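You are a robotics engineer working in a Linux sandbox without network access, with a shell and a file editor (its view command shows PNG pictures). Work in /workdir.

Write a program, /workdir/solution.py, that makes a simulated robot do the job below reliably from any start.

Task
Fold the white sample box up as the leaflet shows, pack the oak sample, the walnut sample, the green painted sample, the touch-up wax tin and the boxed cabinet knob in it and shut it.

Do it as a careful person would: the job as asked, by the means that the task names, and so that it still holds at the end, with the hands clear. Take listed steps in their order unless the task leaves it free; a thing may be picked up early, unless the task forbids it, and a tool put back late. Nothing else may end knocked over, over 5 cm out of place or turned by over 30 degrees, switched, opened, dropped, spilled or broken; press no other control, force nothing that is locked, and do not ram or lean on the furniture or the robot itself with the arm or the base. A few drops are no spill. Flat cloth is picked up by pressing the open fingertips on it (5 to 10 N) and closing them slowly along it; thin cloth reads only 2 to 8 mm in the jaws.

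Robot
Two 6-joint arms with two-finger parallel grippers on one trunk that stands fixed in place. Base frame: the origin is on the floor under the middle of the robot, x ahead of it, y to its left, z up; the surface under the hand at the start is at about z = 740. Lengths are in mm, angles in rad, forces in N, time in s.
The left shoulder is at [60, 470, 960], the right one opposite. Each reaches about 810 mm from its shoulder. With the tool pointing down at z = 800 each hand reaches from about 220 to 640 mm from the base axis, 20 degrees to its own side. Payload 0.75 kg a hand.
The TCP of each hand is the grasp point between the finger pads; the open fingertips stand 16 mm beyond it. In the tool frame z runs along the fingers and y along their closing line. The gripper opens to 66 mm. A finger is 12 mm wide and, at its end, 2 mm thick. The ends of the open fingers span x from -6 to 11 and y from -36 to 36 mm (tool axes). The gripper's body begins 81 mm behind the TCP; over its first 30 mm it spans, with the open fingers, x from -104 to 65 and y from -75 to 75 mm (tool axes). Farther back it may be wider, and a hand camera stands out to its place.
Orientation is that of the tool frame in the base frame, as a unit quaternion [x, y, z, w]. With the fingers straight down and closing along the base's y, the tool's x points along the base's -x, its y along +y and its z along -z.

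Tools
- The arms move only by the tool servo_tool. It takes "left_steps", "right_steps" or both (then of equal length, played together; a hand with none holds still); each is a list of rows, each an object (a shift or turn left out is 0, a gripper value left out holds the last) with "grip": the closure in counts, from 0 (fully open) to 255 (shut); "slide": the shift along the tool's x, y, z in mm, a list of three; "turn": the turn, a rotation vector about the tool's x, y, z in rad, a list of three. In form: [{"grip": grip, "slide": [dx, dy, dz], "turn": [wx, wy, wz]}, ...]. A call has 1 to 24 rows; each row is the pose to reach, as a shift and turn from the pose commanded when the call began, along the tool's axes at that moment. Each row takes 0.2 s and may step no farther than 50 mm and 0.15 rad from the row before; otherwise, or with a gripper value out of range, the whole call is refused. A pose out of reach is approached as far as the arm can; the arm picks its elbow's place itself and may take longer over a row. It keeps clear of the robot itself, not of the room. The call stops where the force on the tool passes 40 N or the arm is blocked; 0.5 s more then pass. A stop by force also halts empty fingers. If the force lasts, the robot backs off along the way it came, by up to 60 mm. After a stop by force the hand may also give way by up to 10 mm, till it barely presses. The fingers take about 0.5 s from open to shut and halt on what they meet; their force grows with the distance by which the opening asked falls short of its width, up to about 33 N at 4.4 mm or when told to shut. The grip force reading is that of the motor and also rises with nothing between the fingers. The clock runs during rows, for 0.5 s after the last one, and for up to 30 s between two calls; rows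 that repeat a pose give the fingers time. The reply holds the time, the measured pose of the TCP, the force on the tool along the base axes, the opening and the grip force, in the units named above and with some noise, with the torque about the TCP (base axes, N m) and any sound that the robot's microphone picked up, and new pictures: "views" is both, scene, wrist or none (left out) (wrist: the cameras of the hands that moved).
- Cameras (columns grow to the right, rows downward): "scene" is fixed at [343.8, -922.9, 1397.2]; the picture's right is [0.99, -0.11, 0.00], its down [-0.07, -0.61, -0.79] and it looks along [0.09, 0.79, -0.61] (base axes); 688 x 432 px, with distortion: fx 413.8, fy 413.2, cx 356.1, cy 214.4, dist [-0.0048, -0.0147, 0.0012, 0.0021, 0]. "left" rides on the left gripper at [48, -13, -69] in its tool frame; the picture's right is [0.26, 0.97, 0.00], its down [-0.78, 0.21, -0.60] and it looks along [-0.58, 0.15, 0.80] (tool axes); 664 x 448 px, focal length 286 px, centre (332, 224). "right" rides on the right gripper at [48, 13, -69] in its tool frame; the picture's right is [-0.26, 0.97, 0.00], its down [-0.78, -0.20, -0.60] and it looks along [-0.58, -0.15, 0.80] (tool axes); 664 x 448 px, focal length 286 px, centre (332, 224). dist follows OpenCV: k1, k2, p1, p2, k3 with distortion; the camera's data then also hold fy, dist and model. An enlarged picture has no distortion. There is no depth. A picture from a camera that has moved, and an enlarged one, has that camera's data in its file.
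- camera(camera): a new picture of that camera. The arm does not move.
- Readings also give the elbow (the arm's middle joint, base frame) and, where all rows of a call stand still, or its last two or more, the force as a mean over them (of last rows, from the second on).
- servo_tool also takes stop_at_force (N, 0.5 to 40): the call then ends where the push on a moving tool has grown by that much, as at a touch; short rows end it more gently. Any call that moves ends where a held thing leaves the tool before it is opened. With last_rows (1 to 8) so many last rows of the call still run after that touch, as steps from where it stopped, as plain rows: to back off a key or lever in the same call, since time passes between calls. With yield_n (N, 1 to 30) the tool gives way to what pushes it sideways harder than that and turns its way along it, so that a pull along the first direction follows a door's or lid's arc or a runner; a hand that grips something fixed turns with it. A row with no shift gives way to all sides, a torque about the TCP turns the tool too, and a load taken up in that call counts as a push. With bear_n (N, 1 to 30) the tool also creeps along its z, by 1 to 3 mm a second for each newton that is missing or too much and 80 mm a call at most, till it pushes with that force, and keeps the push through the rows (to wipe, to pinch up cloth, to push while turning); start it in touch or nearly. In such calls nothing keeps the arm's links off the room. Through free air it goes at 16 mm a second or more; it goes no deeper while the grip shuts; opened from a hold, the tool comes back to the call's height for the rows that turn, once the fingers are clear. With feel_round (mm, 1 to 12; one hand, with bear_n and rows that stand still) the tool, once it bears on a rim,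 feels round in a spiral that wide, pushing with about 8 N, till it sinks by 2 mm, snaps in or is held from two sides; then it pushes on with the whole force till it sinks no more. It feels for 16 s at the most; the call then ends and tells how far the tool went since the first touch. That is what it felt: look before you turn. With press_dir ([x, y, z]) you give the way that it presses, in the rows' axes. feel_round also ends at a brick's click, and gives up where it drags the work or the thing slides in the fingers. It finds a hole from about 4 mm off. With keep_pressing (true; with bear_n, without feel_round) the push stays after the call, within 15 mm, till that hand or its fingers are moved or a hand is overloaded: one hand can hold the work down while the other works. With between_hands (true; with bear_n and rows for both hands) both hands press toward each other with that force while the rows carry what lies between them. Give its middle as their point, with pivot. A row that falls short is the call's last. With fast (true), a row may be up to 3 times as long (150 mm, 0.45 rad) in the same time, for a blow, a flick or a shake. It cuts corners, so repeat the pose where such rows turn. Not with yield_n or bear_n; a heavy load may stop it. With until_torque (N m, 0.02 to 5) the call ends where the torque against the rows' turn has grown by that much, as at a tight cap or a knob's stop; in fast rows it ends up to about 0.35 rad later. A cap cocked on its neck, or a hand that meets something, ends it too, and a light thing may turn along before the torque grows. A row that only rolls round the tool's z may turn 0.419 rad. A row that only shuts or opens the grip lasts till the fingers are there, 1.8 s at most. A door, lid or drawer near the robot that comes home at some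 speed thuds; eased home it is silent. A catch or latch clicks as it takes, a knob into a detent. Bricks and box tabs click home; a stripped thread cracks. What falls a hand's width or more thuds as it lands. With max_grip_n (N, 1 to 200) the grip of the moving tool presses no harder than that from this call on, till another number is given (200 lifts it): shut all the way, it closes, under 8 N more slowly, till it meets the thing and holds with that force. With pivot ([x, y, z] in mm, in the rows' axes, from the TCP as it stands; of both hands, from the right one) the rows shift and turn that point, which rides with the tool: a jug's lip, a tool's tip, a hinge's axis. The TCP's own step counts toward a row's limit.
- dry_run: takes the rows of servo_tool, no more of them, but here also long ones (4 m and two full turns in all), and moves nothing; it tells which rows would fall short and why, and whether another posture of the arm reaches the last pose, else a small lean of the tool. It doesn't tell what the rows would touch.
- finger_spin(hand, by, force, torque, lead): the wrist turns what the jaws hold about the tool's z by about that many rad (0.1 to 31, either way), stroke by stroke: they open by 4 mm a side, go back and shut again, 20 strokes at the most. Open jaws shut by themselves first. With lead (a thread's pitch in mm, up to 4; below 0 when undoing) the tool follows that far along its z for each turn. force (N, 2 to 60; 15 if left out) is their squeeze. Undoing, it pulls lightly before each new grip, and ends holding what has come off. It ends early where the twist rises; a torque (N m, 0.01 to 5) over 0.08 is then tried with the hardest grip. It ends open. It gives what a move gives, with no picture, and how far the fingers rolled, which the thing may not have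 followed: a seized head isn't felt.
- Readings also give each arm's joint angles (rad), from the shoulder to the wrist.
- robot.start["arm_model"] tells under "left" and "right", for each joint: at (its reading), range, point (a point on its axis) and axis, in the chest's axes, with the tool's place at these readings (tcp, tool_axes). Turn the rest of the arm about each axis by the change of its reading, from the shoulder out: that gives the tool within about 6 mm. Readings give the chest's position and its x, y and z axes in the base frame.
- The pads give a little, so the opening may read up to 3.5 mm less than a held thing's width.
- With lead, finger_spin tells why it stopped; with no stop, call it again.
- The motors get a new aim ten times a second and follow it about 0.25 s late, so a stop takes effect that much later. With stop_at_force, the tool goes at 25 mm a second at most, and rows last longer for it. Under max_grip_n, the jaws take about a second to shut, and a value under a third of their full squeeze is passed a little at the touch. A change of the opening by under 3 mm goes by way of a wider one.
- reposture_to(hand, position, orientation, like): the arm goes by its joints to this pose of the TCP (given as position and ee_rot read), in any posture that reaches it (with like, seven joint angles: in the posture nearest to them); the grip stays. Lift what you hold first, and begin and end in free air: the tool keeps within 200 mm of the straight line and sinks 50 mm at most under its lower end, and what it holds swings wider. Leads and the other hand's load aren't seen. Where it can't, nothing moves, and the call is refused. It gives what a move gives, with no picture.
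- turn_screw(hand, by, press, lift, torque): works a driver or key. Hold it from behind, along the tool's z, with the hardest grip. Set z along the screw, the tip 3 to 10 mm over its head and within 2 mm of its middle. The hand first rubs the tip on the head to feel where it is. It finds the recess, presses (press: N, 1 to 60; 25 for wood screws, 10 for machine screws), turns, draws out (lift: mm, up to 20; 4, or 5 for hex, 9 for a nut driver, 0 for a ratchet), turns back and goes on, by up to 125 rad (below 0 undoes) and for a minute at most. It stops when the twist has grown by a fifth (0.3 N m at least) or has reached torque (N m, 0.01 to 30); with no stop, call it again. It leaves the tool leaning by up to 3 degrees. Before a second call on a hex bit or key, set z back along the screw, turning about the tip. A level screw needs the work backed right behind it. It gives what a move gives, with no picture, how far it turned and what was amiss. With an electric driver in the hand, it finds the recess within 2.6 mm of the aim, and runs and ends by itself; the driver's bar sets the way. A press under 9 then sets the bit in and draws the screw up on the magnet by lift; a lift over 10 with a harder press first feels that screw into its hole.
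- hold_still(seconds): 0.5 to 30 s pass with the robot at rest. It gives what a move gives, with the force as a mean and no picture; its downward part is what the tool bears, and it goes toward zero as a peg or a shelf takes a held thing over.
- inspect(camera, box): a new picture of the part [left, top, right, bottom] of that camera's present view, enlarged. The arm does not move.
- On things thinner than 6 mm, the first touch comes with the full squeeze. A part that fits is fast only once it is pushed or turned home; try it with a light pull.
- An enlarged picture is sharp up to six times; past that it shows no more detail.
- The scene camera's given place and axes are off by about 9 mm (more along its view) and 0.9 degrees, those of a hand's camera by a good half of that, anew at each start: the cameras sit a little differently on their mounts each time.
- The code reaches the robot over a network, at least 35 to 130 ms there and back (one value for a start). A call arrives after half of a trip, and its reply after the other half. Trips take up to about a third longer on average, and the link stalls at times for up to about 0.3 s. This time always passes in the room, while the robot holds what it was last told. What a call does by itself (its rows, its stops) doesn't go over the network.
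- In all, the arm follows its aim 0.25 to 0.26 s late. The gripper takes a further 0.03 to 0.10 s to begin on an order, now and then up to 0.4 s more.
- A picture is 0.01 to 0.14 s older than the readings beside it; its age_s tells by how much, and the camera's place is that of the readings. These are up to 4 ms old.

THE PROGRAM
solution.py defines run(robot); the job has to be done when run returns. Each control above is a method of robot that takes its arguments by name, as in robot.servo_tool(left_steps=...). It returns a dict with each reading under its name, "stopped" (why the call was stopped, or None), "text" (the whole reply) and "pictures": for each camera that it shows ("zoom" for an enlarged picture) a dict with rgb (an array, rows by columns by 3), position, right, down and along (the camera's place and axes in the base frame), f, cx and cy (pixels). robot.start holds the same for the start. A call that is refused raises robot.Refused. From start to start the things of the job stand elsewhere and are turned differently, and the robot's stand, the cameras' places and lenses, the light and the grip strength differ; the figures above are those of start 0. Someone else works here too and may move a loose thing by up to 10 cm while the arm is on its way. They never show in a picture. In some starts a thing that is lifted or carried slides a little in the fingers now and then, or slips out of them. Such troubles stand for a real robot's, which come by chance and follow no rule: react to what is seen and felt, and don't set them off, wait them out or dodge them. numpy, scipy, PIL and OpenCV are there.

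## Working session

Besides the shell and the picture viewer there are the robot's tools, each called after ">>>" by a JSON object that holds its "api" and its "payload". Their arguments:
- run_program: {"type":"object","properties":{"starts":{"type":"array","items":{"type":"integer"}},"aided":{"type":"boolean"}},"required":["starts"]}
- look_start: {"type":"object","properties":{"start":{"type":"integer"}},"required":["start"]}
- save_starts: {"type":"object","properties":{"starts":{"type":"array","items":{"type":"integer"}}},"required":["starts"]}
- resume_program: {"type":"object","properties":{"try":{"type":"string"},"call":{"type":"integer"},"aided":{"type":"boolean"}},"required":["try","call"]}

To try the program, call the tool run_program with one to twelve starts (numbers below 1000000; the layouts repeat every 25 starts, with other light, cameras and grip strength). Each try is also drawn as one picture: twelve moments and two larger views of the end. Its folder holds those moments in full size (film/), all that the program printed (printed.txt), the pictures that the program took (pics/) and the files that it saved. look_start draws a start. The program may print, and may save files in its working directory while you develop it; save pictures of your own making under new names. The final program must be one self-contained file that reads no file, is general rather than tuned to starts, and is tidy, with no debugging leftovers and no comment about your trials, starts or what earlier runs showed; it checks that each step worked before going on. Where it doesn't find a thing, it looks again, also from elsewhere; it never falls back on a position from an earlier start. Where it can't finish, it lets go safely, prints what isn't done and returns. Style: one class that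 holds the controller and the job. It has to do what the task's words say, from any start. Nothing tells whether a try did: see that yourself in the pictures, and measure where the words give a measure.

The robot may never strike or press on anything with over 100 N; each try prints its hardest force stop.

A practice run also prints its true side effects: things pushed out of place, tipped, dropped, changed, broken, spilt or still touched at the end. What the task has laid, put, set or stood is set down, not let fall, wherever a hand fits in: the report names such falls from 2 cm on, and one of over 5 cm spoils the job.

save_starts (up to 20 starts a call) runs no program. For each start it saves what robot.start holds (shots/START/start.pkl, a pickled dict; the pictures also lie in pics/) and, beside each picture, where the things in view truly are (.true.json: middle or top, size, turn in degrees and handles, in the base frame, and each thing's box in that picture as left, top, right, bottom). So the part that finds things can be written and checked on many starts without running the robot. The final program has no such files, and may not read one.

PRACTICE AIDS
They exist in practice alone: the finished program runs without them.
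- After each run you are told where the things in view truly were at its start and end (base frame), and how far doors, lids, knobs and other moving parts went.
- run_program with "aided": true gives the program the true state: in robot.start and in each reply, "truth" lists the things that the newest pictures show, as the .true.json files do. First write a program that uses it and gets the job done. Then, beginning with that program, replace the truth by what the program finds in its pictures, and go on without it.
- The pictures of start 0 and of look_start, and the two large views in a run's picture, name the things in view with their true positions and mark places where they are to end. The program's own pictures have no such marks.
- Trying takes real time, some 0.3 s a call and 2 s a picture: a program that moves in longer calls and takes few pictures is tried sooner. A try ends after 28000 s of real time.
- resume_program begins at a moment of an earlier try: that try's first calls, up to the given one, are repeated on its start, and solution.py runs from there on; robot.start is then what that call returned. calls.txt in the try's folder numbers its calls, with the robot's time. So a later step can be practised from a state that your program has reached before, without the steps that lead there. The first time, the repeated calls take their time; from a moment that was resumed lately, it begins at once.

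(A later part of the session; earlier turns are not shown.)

```bash
cd /workdir/dev; wc -l *.py *.sh; cat mk.sh; cat p0_head.py
```

```text
   49 fake.py
   21 kin.py
   49 lib0.py
   12 mont.py
  155 p0_head.py
  174 p1_motion.py
   82 p2_plan.py
    2 p7_cal.py
  195 p8_dev.py
   58 vis0.py
   13 mk.sh
    4 n.sh
    3 show.sh
  817 total
#!/bin/bash
# dev build: parts + experiment on stdin;  mk.sh [run-number snap-number] embeds the saved state
cd /workdir; rm -f /tmp/fk/notes.txt; cat dev/p[0-8]*.py > solution.py
python3 - "$@" <<'P' >> solution.py
import sys,glob,pickle
if len(sys.argv)>2:
    d=sorted(glob.glob('runs/%s*'%sys.argv[1].zfill(3)))[0];S=pickle.load(open(d+'/states.pkl','rb'))[int(sys.argv[2])]
    print('STATE=%r'%S);print('resume',d,'call',pickle.loads(S)['calls'],file=sys.stderr)
else: print('STATE=None')
P
cat >> solution.py; python3 -c "import ast;ast.parse(open('solution.py').read())"
python3 dev/fake.py
grep ^hold /tmp/fk/notes.txt
"""Folds the flat sample box up, packs the five samples in it and shuts it."""
from itertools import product

import cv2
import numpy as np
from scipy.spatial.distance import cdist
from scipy.spatial.transform import Rotation

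HANDS = ("left", "right")
OTHER = {"left": "right", "right": "left"}
TABLE = 740.0
UP = np.array([0.0, 0.0, 1.0])

# Arm: shoulders, signs of the joint readings, ranges, servo stiffness (N m/rad), friction (rad).
SHOULDER = {"left": np.array([60.0, 470, 960]), "right": np.array([60.0, -470, 960])}
JOINT_SIGN = {"left": np.array([-1.0, 1, 1, -1, 1, -1]), "right": np.ones(6)}
JOINT_LOW = np.array([-3.0, -1.78, 0.3, -3.0, -1.8, -3.0])
JOINT_HIGH = np.array([3.0, 1.2, 3.05, 3.0, 2.16, 3.0])
STIFFNESS = np.array([43.0, 265, 227, 78, 37, 10.4])
FRICTION = np.array([4.5, 11.0, 9.0, 3.5, 3.5, 6.0]) * 1e-3
TIP = np.array([2.5, 0.0, 16.0])
REST = {"left": np.array([-0.45, -0.35, 2.0, 0, 1.3, 0]), "right": np.array([0.45, -0.35, 2.0, 0, 1.3, 0])}
PEDESTAL_EDGE, PEDESTAL_TOP = 185.0, 833.0

# The hand as balls in the tool frame: x, y, z, radius, and which way the ball goes as the fingers open.
HAND_BALLS = np.array(
    [(2.5, s * y, z, r, s) for s in (1, -1) for y, z, r in ((2, 11, 5), (5, -4, 10), (11, -28, 16), (17, -56, 21))]
    + [(x, y, -99, 19, 0) for x in (-14, 14) for y in (-60, -30, 0, 30, 60)]
    + [(0, 0, -125, 40, 0), (0, 0, -160, 36, 0), (0, 0, -200, 40, 0),
       (-80, 0, -108, 30, 0), (-45, 0, -115, 18, 0), (54, 0, -77, 20, 0)], float)


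def mirrored(half):
    return half + [(-u, v) for u, v in half[::-1]]


# The blank, from the middle of its floor, with v towards the lid. For each panel: the panel that it
# hangs on, the middle of that crease, the way from the crease across the panel, and its outline.
PANELS = {
    "floor": (None, (0, 0), (0, 0), mirrored([(111.5, -91.5), (111.5, 91.5)])),
    "front": ("floor", (0, -91.5), (0, -1), mirrored([(113, -146.5), (113, -91.5)])),
    "top": ("front", (0, -146.5), (0, -1), mirrored([(108.6, -153.4), (108.6, -146.5)])),
    "inner": ("top", (0, -153.4), (0, -1), mirrored(
        [(44, -206), (46, -209.1), (77, -209.1), (79, -206), (105.5, -206), (108.6, -153.4)])),
    "back": ("floor", (0, 91.5), (0, 1), mirrored([(111.5, 91.5), (111.5, 146.6)])),
    "lid": ("back", (0, 146.6), (0, 1), mirrored([(107.5, 146.6), (107.5, 319.7)])),
    "flap": ("lid", (0, 319.7), (0, 1), mirrored([(102.8, 319.7), (91, 368)])),
}
for side in (1, -1):
    PANELS["side", side] = ("floor", (111.5 * side, 0), (side, 0), [
        (u * side, v) for u, v in ((111.5, -90), (166.5, -90), (166.5, 90), (111.5, 90))][::side])
    PANELS["wing", side] = ("lid", (107 * side, 251), (side, 0), [(u * side, v) for u, v in (
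        (107, 151.7), (120.1, 156.6), (131.3, 166.6), (141.6, 180.6), (154.5, 205.3), (154.5, 297), (107, 315))][::side])
    for end in (1, -1):
        PANELS["ear", side, end] = (("side", side), (139.5 * side, 88.2 * end), (0, end), [
            (u * side, v * end) for u, v in (
                (114.5, 88.2), (164.5, 88.2), (164.5, 128), (154.5, 148), (114.5, 148))][::side * end])


def unit(v):
    v = np.asarray(v, float)
    return v / np.linalg.norm(v)


def turn(vector):
    return cv2.Rodrigues(np.asarray(vector, float))[0]


def turn_of(matrix):
    return Rotation.from_matrix(matrix).as_rotvec()


def rot_y(a):
    c, s = np.cos(a), np.sin(a)
    return np.array([[c, 0, s], [0, 1, 0], [-s, 0, c]])


def rot_z(a):
    c, s = np.cos(a), np.sin(a)
    return np.array([[c, -s, 0], [s, c, 0], [0, 0, 1]])


def pose(rotation, position):
    result = np.eye(4)
    result[:3, :3], result[:3, 3] = rotation, position
    return result


def apply(transform, points):
    return np.asarray(points, float) @ transform[:3, :3].T + transform[:3, 3]


def blend(a, b, t):
    rotation = a[:3, :3] @ turn(t * turn_of(a[:3, :3].T @ b[:3, :3]))
    return pose(rotation, (1 - t) * a[:3, 3] + t * b[:3, 3])


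def gap(a, b):
    """Distance and angle between two poses."""
    cosine = (np.sum(a[:3, :3] * b[:3, :3]) - 1) / 2
    return np.linalg.norm(a[:3, 3] - b[:3, 3]), np.arccos(np.clip(cosine, -1, 1))


def chain(hand, q):
    """The ideal arm at joint angles q: the TCP's pose, a point on each axis, and the axes."""
    waist = rot_z(q[0])
    elbow = SHOULDER[hand] + waist @ rot_y(q[1]) @ [59.55, 0, 300]
    forearm = waist @ rot_y(q[1] + q[2]) @ rot_z(q[3])
    wrist = elbow + 300 * forearm[:, 2]
    tool = forearm @ rot_y(q[4]) @ rot_z(q[5])
    points = np.array([SHOULDER[hand], SHOULDER[hand], elbow, wrist, wrist, wrist])
    axes = np.array([UP, waist[:, 1], waist[:, 1], forearm[:, 2], forearm[:, 1], tool[:, 2]])
    return pose(tool, wrist + 199.7 * tool[:, 2]), points, axes


def postures(hand, tcp):
    """The ideal arm's joint angles that give this pose of the TCP."""
    wrist = tcp[:3, 3] - 199.7 * tcp[:3, 2] - SHOULDER[hand]
    upper, crook = np.hypot(59.55, 300), np.arctan2(59.55, 300)
    cosine = (wrist @ wrist - upper ** 2 - 300 ** 2) / (600 * upper)
    if abs(cosine) > 1:
        return []
    bend, waist = np.arccos(cosine), np.arctan2(wrist[1], wrist[0])
    shoulder = (np.arctan2(np.hypot(wrist[0], wrist[1]), wrist[2]) - crook
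                - np.arctan2(300 * np.sin(bend), upper + 300 * cosine))
    m = (rot_z(waist) @ rot_y(shoulder + bend + crook)).T @ tcp[:3, :3]
    return [np.array([waist, shoulder, bend + crook, np.arctan2(s * m[1, 2], s * m[0, 2]),
                      s * np.arccos(np.clip(m[2, 2], -1, 1)), np.arctan2(s * m[2, 1], -s * m[2, 0])])
            for s in (1, -1)]


def folded(angles):
    """The pose of each panel in the box's frame, with the creases bent by these angles (degrees)."""
    poses = {None: np.eye(4)}
    for name, (parent, crease, way, _) in PANELS.items():
        rotation = turn(np.radians(angles.get(name, 0.0)) * np.array([way[1], -way[0], 0.0]))
        point = np.array([*crease, 1.5])
        poses[name] = poses[parent] @ pose(rotation, point - rotation @ point)
    return poses


def card_points(angles):
    """Points all over the panels that stand off the table, in the box's frame."""
    poses, points = folded(angles), [[(0, 0, -500)]]
    for name, panel in PANELS.items():
        spans = [np.linspace(a, b, int((b - a) / 14) + 2) for a, b in zip(np.min(panel[3], 0), np.max(panel[3], 0))]
        placed = apply(poses[name], list(product(*spans, [1.5])))
        points.append(placed[placed[:, 2] > 8])
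    return np.vstack(points)


class Unfinished(Exception):
    """A step of the job could not be done."""
```

```bash
cd /workdir/dev; cat p1_motion.py p2_plan.py p7_cal.py
```

```text
class BoxPacker:
    """The controller and the job."""

    def __init__(self, robot):
        self.robot, self.reading = robot, robot.start
        # Per arm: joint offsets, turn and shift of its base, turn and shift of its camera.
        self.errors = {hand: np.zeros(18) for hand in HANDS}
        # Per arm: how its true command differs from the record (6) and how its joints sag (4).
        self.lag = {hand: np.zeros(10) for hand in HANDS}
        self.lag_doubt = {hand: np.eye(10) * 0.01 ** 2 for hand in HANDS}
        self.aim, self.sent, self.lead, self.trim, self.push = {}, {}, {}, {}, {}
        self.opening = {hand: self.reading[hand + "_opening"] for hand in HANDS}
        for hand in HANDS:
            self.take_over(hand)
        self.box, self.angles = np.eye(4), {}

    # ------------------------------------------------------------------ arms

    def read_tcp(self, hand):
        return pose(Rotation.from_quat(self.reading[hand + "_ee_rot"]).as_matrix(),
                    self.reading[hand + "_position"])

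    def read_joints(self, hand):
        """The joint readings, refined with the finer reading of the TCP's pose."""
        q = np.delete(self.reading[hand + "_joint angles"], 2) * JOINT_SIGN[hand]
        tcp, points, axes = chain(hand, q)
        read = self.read_tcp(hand)
        jacobian = np.hstack([np.cross(axes, tcp[:3, 3] - points) / 0.12, axes / 8e-4]).T
        miss = np.r_[(read[:3, 3] - tcp[:3, 3]) / 0.12, turn_of(read[:3, :3] @ tcp[:3, :3].T) / 8e-4]
        return q + np.linalg.solve(jacobian.T @ jacobian + np.eye(6) / 6e-4 ** 2, jacobian.T @ miss)

    def take_over(self, hand):
        """Begins the record of what the arm is told at the place where it is."""
        self.aim[hand] = self.read_joints(hand)
        self.sent[hand] = chain(hand, self.aim[hand])[0]
        self.lead[hand], self.trim[hand], self.push[hand] = np.zeros(6), np.zeros(6), np.zeros(3)
        model = self.lag_model(hand, self.aim[hand])
        reset = np.eye(10)
        reset[:6] = np.hstack([np.zeros((6, 6)), -np.linalg.lstsq(model[:, :6], model[:, 6:], rcond=0.01)[0]])
        self.lag[hand] = reset @ self.lag[hand]
        self.lag_doubt[hand] = reset @ self.lag_doubt[hand] @ reset.T + np.diag([0.02] * 3 + [0.008] * 3 + [0] * 4) ** 2

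    @staticmethod
    def lag_model(hand, q):
        """How each term of an arm's lag shows in its joints."""
        tcp, points, axes = chain(hand, q)
        jacobian = np.hstack([axes, np.cross(axes, [400, 0, 850] - points) / 1000]).T
        sag = np.cross(axes, apply(tcp, [0, 0, -110]) - points)[:, 2] / [1, 400, 300, 90, 90, 1]
        return np.hstack([np.linalg.solve(jacobian.T @ jacobian + 1e-4 * np.eye(6), jacobian.T), np.diag(sag)[:, 1:5]])

    def learn_lag(self, hand):
        """Updates the lag of an arm that rests in free air; returns the miss that this leaves unexplained."""
        model, doubt = self.lag_model(hand, self.aim[hand]), self.lag_doubt[hand]
        miss = self.aim[hand] - self.read_joints(hand)
        noise = (np.diag([2, 3, 3, 4, 4, 5]) ** 2 + model[:, 3:6] @ model[:, 3:6].T) * 1e-6
        gain = doubt @ model.T @ np.linalg.inv(model @ doubt @ model.T + noise)
        step = gain @ (miss + self.trim[hand])
        self.lag[hand] += step
        self.lag_doubt[hand] = doubt - gain @ model @ doubt + np.diag([8] * 3 + [3] * 3 + [0] * 4) ** 2 * 1e-8
        return miss - model @ step

    @staticmethod
    def base_error(hand, errors):
        rotation = turn(errors[6:9])
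        return pose(rotation, SHOULDER[hand] - rotation @ SHOULDER[hand] + errors[9:12])

    def tip_at(self, hand, q, errors=None):
        """The true pose of the point between the fingertips at the joint readings q."""
        errors = self.errors[hand] if errors is None else errors
        return self.base_error(hand, errors) @ chain(hand, q + errors[:6])[0] @ pose(np.eye(3), TIP)

    def tip(self, hand):
        return self.tip_at(hand, self.read_joints(hand))

    def solve(self, hand, tip, near=None):
        """The joint readings that put the fingertips at a pose, or None."""
        errors = self.errors[hand]
        tcp = np.linalg.inv(self.base_error(hand, errors)) @ tip @ pose(np.eye(3), -TIP)
        options = [(q - errors[:6] + np.pi) % (2 * np.pi) - np.pi for q in postures(hand, tcp)]
        if not options:
            return None
        q = options[0] if near is None else min(options, key=lambda q: np.abs(q - near).sum())
        return q if np.all(q > JOINT_LOW) and np.all(q < JOINT_HIGH) else None

    def play(self, tracks, views="none", **options):
        """Plays rows of (joint angles, opening, force at the tip), leading each joint by its friction."""
        commands = {}
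        for hand, track in tracks.items():
            commands[hand] = [(self.sent[hand], self.opening[hand])]
            for q, opening, force in track:
                self.lead[hand] = np.clip(self.lead[hand] + 6 * (q - self.aim[hand]), -FRICTION, FRICTION)
                tcp, points, axes = chain(hand, q)
                strain = np.cross(axes, apply(tcp, TIP) - points) @ force / 1000 / STIFFNESS
                ahead = self.lead[hand] + self.trim[hand] + self.lag_model(hand, q) @ self.lag[hand] + strain
                commands[hand].append((chain(hand, q + ahead)[0], opening))
                self.aim[hand], self.opening[hand], self.push[hand] = q, opening, force
        rows = []
        for i in range(1, len(commands[hand])):
            steps = [gap(c[i - 1][0], c[i][0]) for c in commands.values()]
            parts = 1 + int(max(max(length / 49, angle / 0.147) for length, angle in steps))
            rows += [{hand: (blend(c[i - 1][0], c[i][0], k / parts), c[i][1]) for hand, c in commands.items()}
                     for k in range(1, parts + 1)]
        while rows:
            count = 1
            while count < min(24, len(rows)) and all(gap(self.sent[h], rows[count][h][0])[1] < 2.5 for h in tracks):
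                count += 1
            batch, rows = rows[:count], rows[count:]
            steps = {}
            for hand in tracks:
                back = np.linalg.inv(self.sent[hand])
                steps[hand + "_steps"] = [
                    {"slide": (back @ tcp)[:3, 3].tolist(), "turn": turn_of((back @ tcp)[:3, :3]).tolist(),
                     "grip": int(np.clip(round(255 * (1 - opening / 66)), 0, 255))}
                    for tcp, opening in (row[hand] for row in batch)]
                self.sent[hand] = batch[-1][hand][0]
            self.reading = self.robot.servo_tool(views="none" if rows else views, **steps, **options)
            if self.reading["stopped"] or "out of reach" in self.reading["text"]:
                for hand in HANDS if self.reading["stopped"] else tracks:
                    self.take_over(hand)
                return False
        return True

    def move(self, ways, speed=60, **options):
        """Takes the fingertips along straight lines through points of (pose, opening, force)."""
        state = {h: (self.tip_at(h, self.aim[h]), self.push[h]) for h in ways}
        tracks = {hand: [] for hand in ways}
        for goals in zip(*ways.values()):
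            goals = dict(zip(ways, goals))
            length, angle = np.max([gap(state[hand][0], goal[0]) for hand, goal in goals.items()], axis=0)
            count = max(1, round(length / speed / 0.2), round(angle / min(0.12, speed / 600)))
            for hand, (tip, opening, force) in goals.items():
                for t in np.arange(1, count + 1) / count:
                    near = tracks[hand][-1][0] if tracks[hand] else self.aim[hand]
                    q = self.solve(hand, blend(state[hand][0], tip, t), near)
                    if q is None:
                        raise Unfinished(f"the {hand} hand cannot reach {tip[:3, 3].round()}")
                    tracks[hand].append((q, opening, (1 - t) * state[hand][1] + t * force))
                state[hand] = (tip, force)
        return self.play(tracks, **options)

    def swing_joints(self, ends, openings, **options):
        """Takes the arms to these joint angles, in free air."""
        count = 2
        for hand, q in ends.items():
            tips = [self.tip_at(hand, p) for p in np.linspace(self.aim[hand], q, 9)]
            length, angle = 8 * np.max([gap(a, b) for a, b in zip(tips, tips[1:])], axis=0)
            count = max(count, int(length / 42) + 1, int(angle / 0.135) + 1)
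            self.trim[hand] = np.zeros(6)
        shares = np.r_[np.arange(1, count) / count, 1 - 0.25 / count, 1]
        done = self.play({hand: [(self.aim[hand] + t * (q - self.aim[hand]), openings[hand], np.zeros(3))
                                 for t in shares] for hand, q in ends.items()}, **options)
        for hand in ends if done else ():
            self.learn_lag(hand)
        return done

    def settle(self, hand, within=0.8):
        """Brings a hand that is in free air to its aim."""
        for _ in range(4):
            length, angle = gap(self.tip(hand), self.tip_at(hand, self.aim[hand]))
            if length < within and angle < within / 130:
                break
            miss = self.aim[hand] - self.read_joints(hand)
            astray = np.abs(miss) > [8e-4, 8e-4, 1e-3, 2e-3, 2e-3, 4e-3]
            lead = np.where(astray, np.sign(miss) * FRICTION, self.lead[hand])
            rest = self.learn_lag(hand) * astray * np.where(lead == self.lead[hand], 0.8, 0.3)
            self.trim[hand], self.lead[hand] = self.trim[hand] + np.clip(rest, -0.008, 0.008), lead
            self.play({hand: [(self.aim[hand], self.opening[hand], self.push[hand])]})

    def at(self, place, fingers, across, opening=0.0, force=(0, 0, 0)):
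        """A point of a way, from the box's frame: the tip's place, the tool's z and y, opening, force."""
        z = unit(fingers)
        x = unit(np.cross(across, z))
        return self.box @ pose(np.array([x, np.cross(z, x), z]).T, place), opening, self.box[:3, :3] @ force

    # ------------------------------------------------------------------ keeping clear

    def balls(self, hand, q, opening):
        """The hand and the forearm as rows of x, y, z, radius; the first eight are the fingers."""
        tcp, points, _ = chain(hand, q + self.errors[hand][:6])
        centres = np.vstack([apply(tcp, HAND_BALLS[:, :3] + np.outer(HAND_BALLS[:, 4], [0, opening / 2, 0])),
                             np.linspace(points[3], points[2], 7)[1:]])
        return np.c_[apply(self.base_error(hand, self.errors[hand]), centres), np.r_[HAND_BALLS[:, 3], [34] * 6]]

    @staticmethod
    def apart(a, b):
        """The room between a set of balls and another set of balls or points."""
        return np.min(cdist(a[:, :3], b[:, :3]) - a[:, 3:] - (b[:, 3] if b.shape[1] > 3 else 0))

    def room(self, balls):
        """The room between an arm and the pedestal or the table."""
        beyond = balls[:, [0, 2]] - [PEDESTAL_EDGE, PEDESTAL_TOP]
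        pedestal = np.linalg.norm(np.maximum(beyond, 0), axis=1) + np.minimum(beyond.max(axis=1), 0) - balls[:, 3]
        return min(pedestal.min(), np.min(balls[8:, 2] - balls[8:, 3]) - TABLE)

    def survey(self, hand, points):
        """The balls that an arm sweeps through these points and its least margin, or None if out of reach."""
        swept, margin, q = [], np.inf, None
        for tip, opening, _ in points:
            last, q = q, self.solve(hand, tip, q)
            if q is None or last is not None and np.abs(q - last).max() > 2:
                return None
            swept.append(self.balls(hand, q, opening))
            margin = min(margin, self.room(swept[-1]), 100 * (q[2] - 0.75), 100 * (q[4] - 0.25),
                         100 * np.min(np.r_[q - JOINT_LOW, JOINT_HIGH - q]))
        return np.vstack(swept), margin

    def holding_pose(self, hand, places, swept, shapes):
        """The place and the lean with which a hand holds the card down farthest from all else."""
        card = apply(self.box, np.vstack([card_points({**self.angles, **shape}) for shape in shapes]))
        options = []
        for place, lean, veer, roll in product(places, (20, 30, 38), (-30, 0, 30), (-90, -45, 0, 45, 90)):
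            away = np.array([*place, 0]) - apply(np.linalg.inv(self.box), SHOULDER[hand])
            away = rot_z(np.radians(veer)) @ unit(away * [1, 1, 0])
            fingers, across = away * np.tan(np.radians(lean)) - UP, rot_z(np.radians(90 + roll)) @ away
            found = self.survey(hand, [self.at((*place, z), fingers, across) for z in (5, 60)])
            if found:
                margin = min(2 * found[1], self.apart(found[0], swept), 3 * self.apart(found[0], card), 45)
                options.append((margin - 0.2 * lean - 0.03 * (abs(veer) + abs(roll)), place, fingers, across))
        if not options:
            raise Unfinished(f"the {hand} hand cannot hold the box down")
        return max(options, key=lambda option: option[0])

    def route_room(self, route, card):
        """The least room that the arms have on the legs of a route."""
        least, now = np.inf, dict(self.aim)
        for leg in route:
            for t in np.linspace(0.1, 1, 10):
                balls = {h: self.balls(h, q + t * (leg.get(h, q) - q), self.opening[h]) for h, q in now.items()}
                least = min(least, self.apart(*balls.values()) - 8,
                            *(min(self.room(balls[h]), self.apart(balls[h], card)) for h in leg))
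            now.update(leg)
        return least

    def swing(self, goals, **options):
        """Takes the hands through free air to points of (pose, opening, force), one giving way if need be."""
        ends = {hand: self.solve(hand, goal[0]) for hand, goal in goals.items()}
        if any(q is None for q in ends.values()):
            raise Unfinished("a hand cannot reach")
        routes = [[ends]]
        for hand in ends:
            other, mine = OTHER[hand], {hand: ends[hand]}
            then = [{other: ends[other]}] if other in ends else []
            high = {hand: (self.aim[hand] + ends[hand]) / 2 + [0, -0.25, 0, 0, 0.2, 0]}
            routes += [[mine] + then, [high, mine] + then]
            if not self.push[other].any():
                routes += [[{other: REST[other]}, mine] + then, [{other: REST[other]}, high, mine] + then]
        card, best = apply(self.box, card_points(self.angles)), (-np.inf, None)
        for route in sorted(routes, key=len):
            room = self.route_room(route, card)
            if room > best[0] + 2:
                best = room, route
            if room > 10:
                break
        openings = {hand: goals[hand][1] if hand in goals else self.opening[hand] for hand in HANDS}
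        return all(self.swing_joints(leg, openings, **(options if leg is best[1][-1] else {})) for leg in best[1])


CAL0={(13, 'right'): [0.00184, 0.0098, -0.0023, -0.00463, -0.01573, 0.06661, 0.00189, -0.00734, 2e-05, -2.9819, 0.19611, -1.17021, -0.00522, 0.00705, 0.00094, 3.67505, 0.977, 2.36639], (13, 'left'): [0.03801, 0.00487, -0.00498, -0.10304, 0.01657, -0.00862, -0.00453, -0.00507, 0.00021, 0.85158, 3.63844, -0.10922, -0.00564, -0.00584, -0.00033, 2.60445, 0.87476, -2.92823], (10, 'right'): [-0.01754, -0.00387, 0.00124, 0.05318, -0.01042, -0.01746, 0.0033, 0.0037, -0.00014, -1.8816, -2.49943, -1.78475, 0.00176, 0.00181, -0.00058, 1.78001, 1.60231, 4.06504], (10, 'left'): [0.00226, 8e-05, 0.01124, -0.00295, -0.01718, 0.05411, 0.0046, -0.00435, 2e-05, -0.25171, -0.75812, 2.70937, -0.00019, 0.003, 0.00094, -5.41045, 0.74057, 7.24466], (0, 'right'): [0.00787, -0.00359, 0.00431, -0.02876, 0.00612, -0.09795, -0.00301, 0.00156, 7e-05, 2.38648, 1.34664, -0.38686, 0.00145, 0.00112, -0.001, 5.11487, 3.7308, -2.30591]}
```

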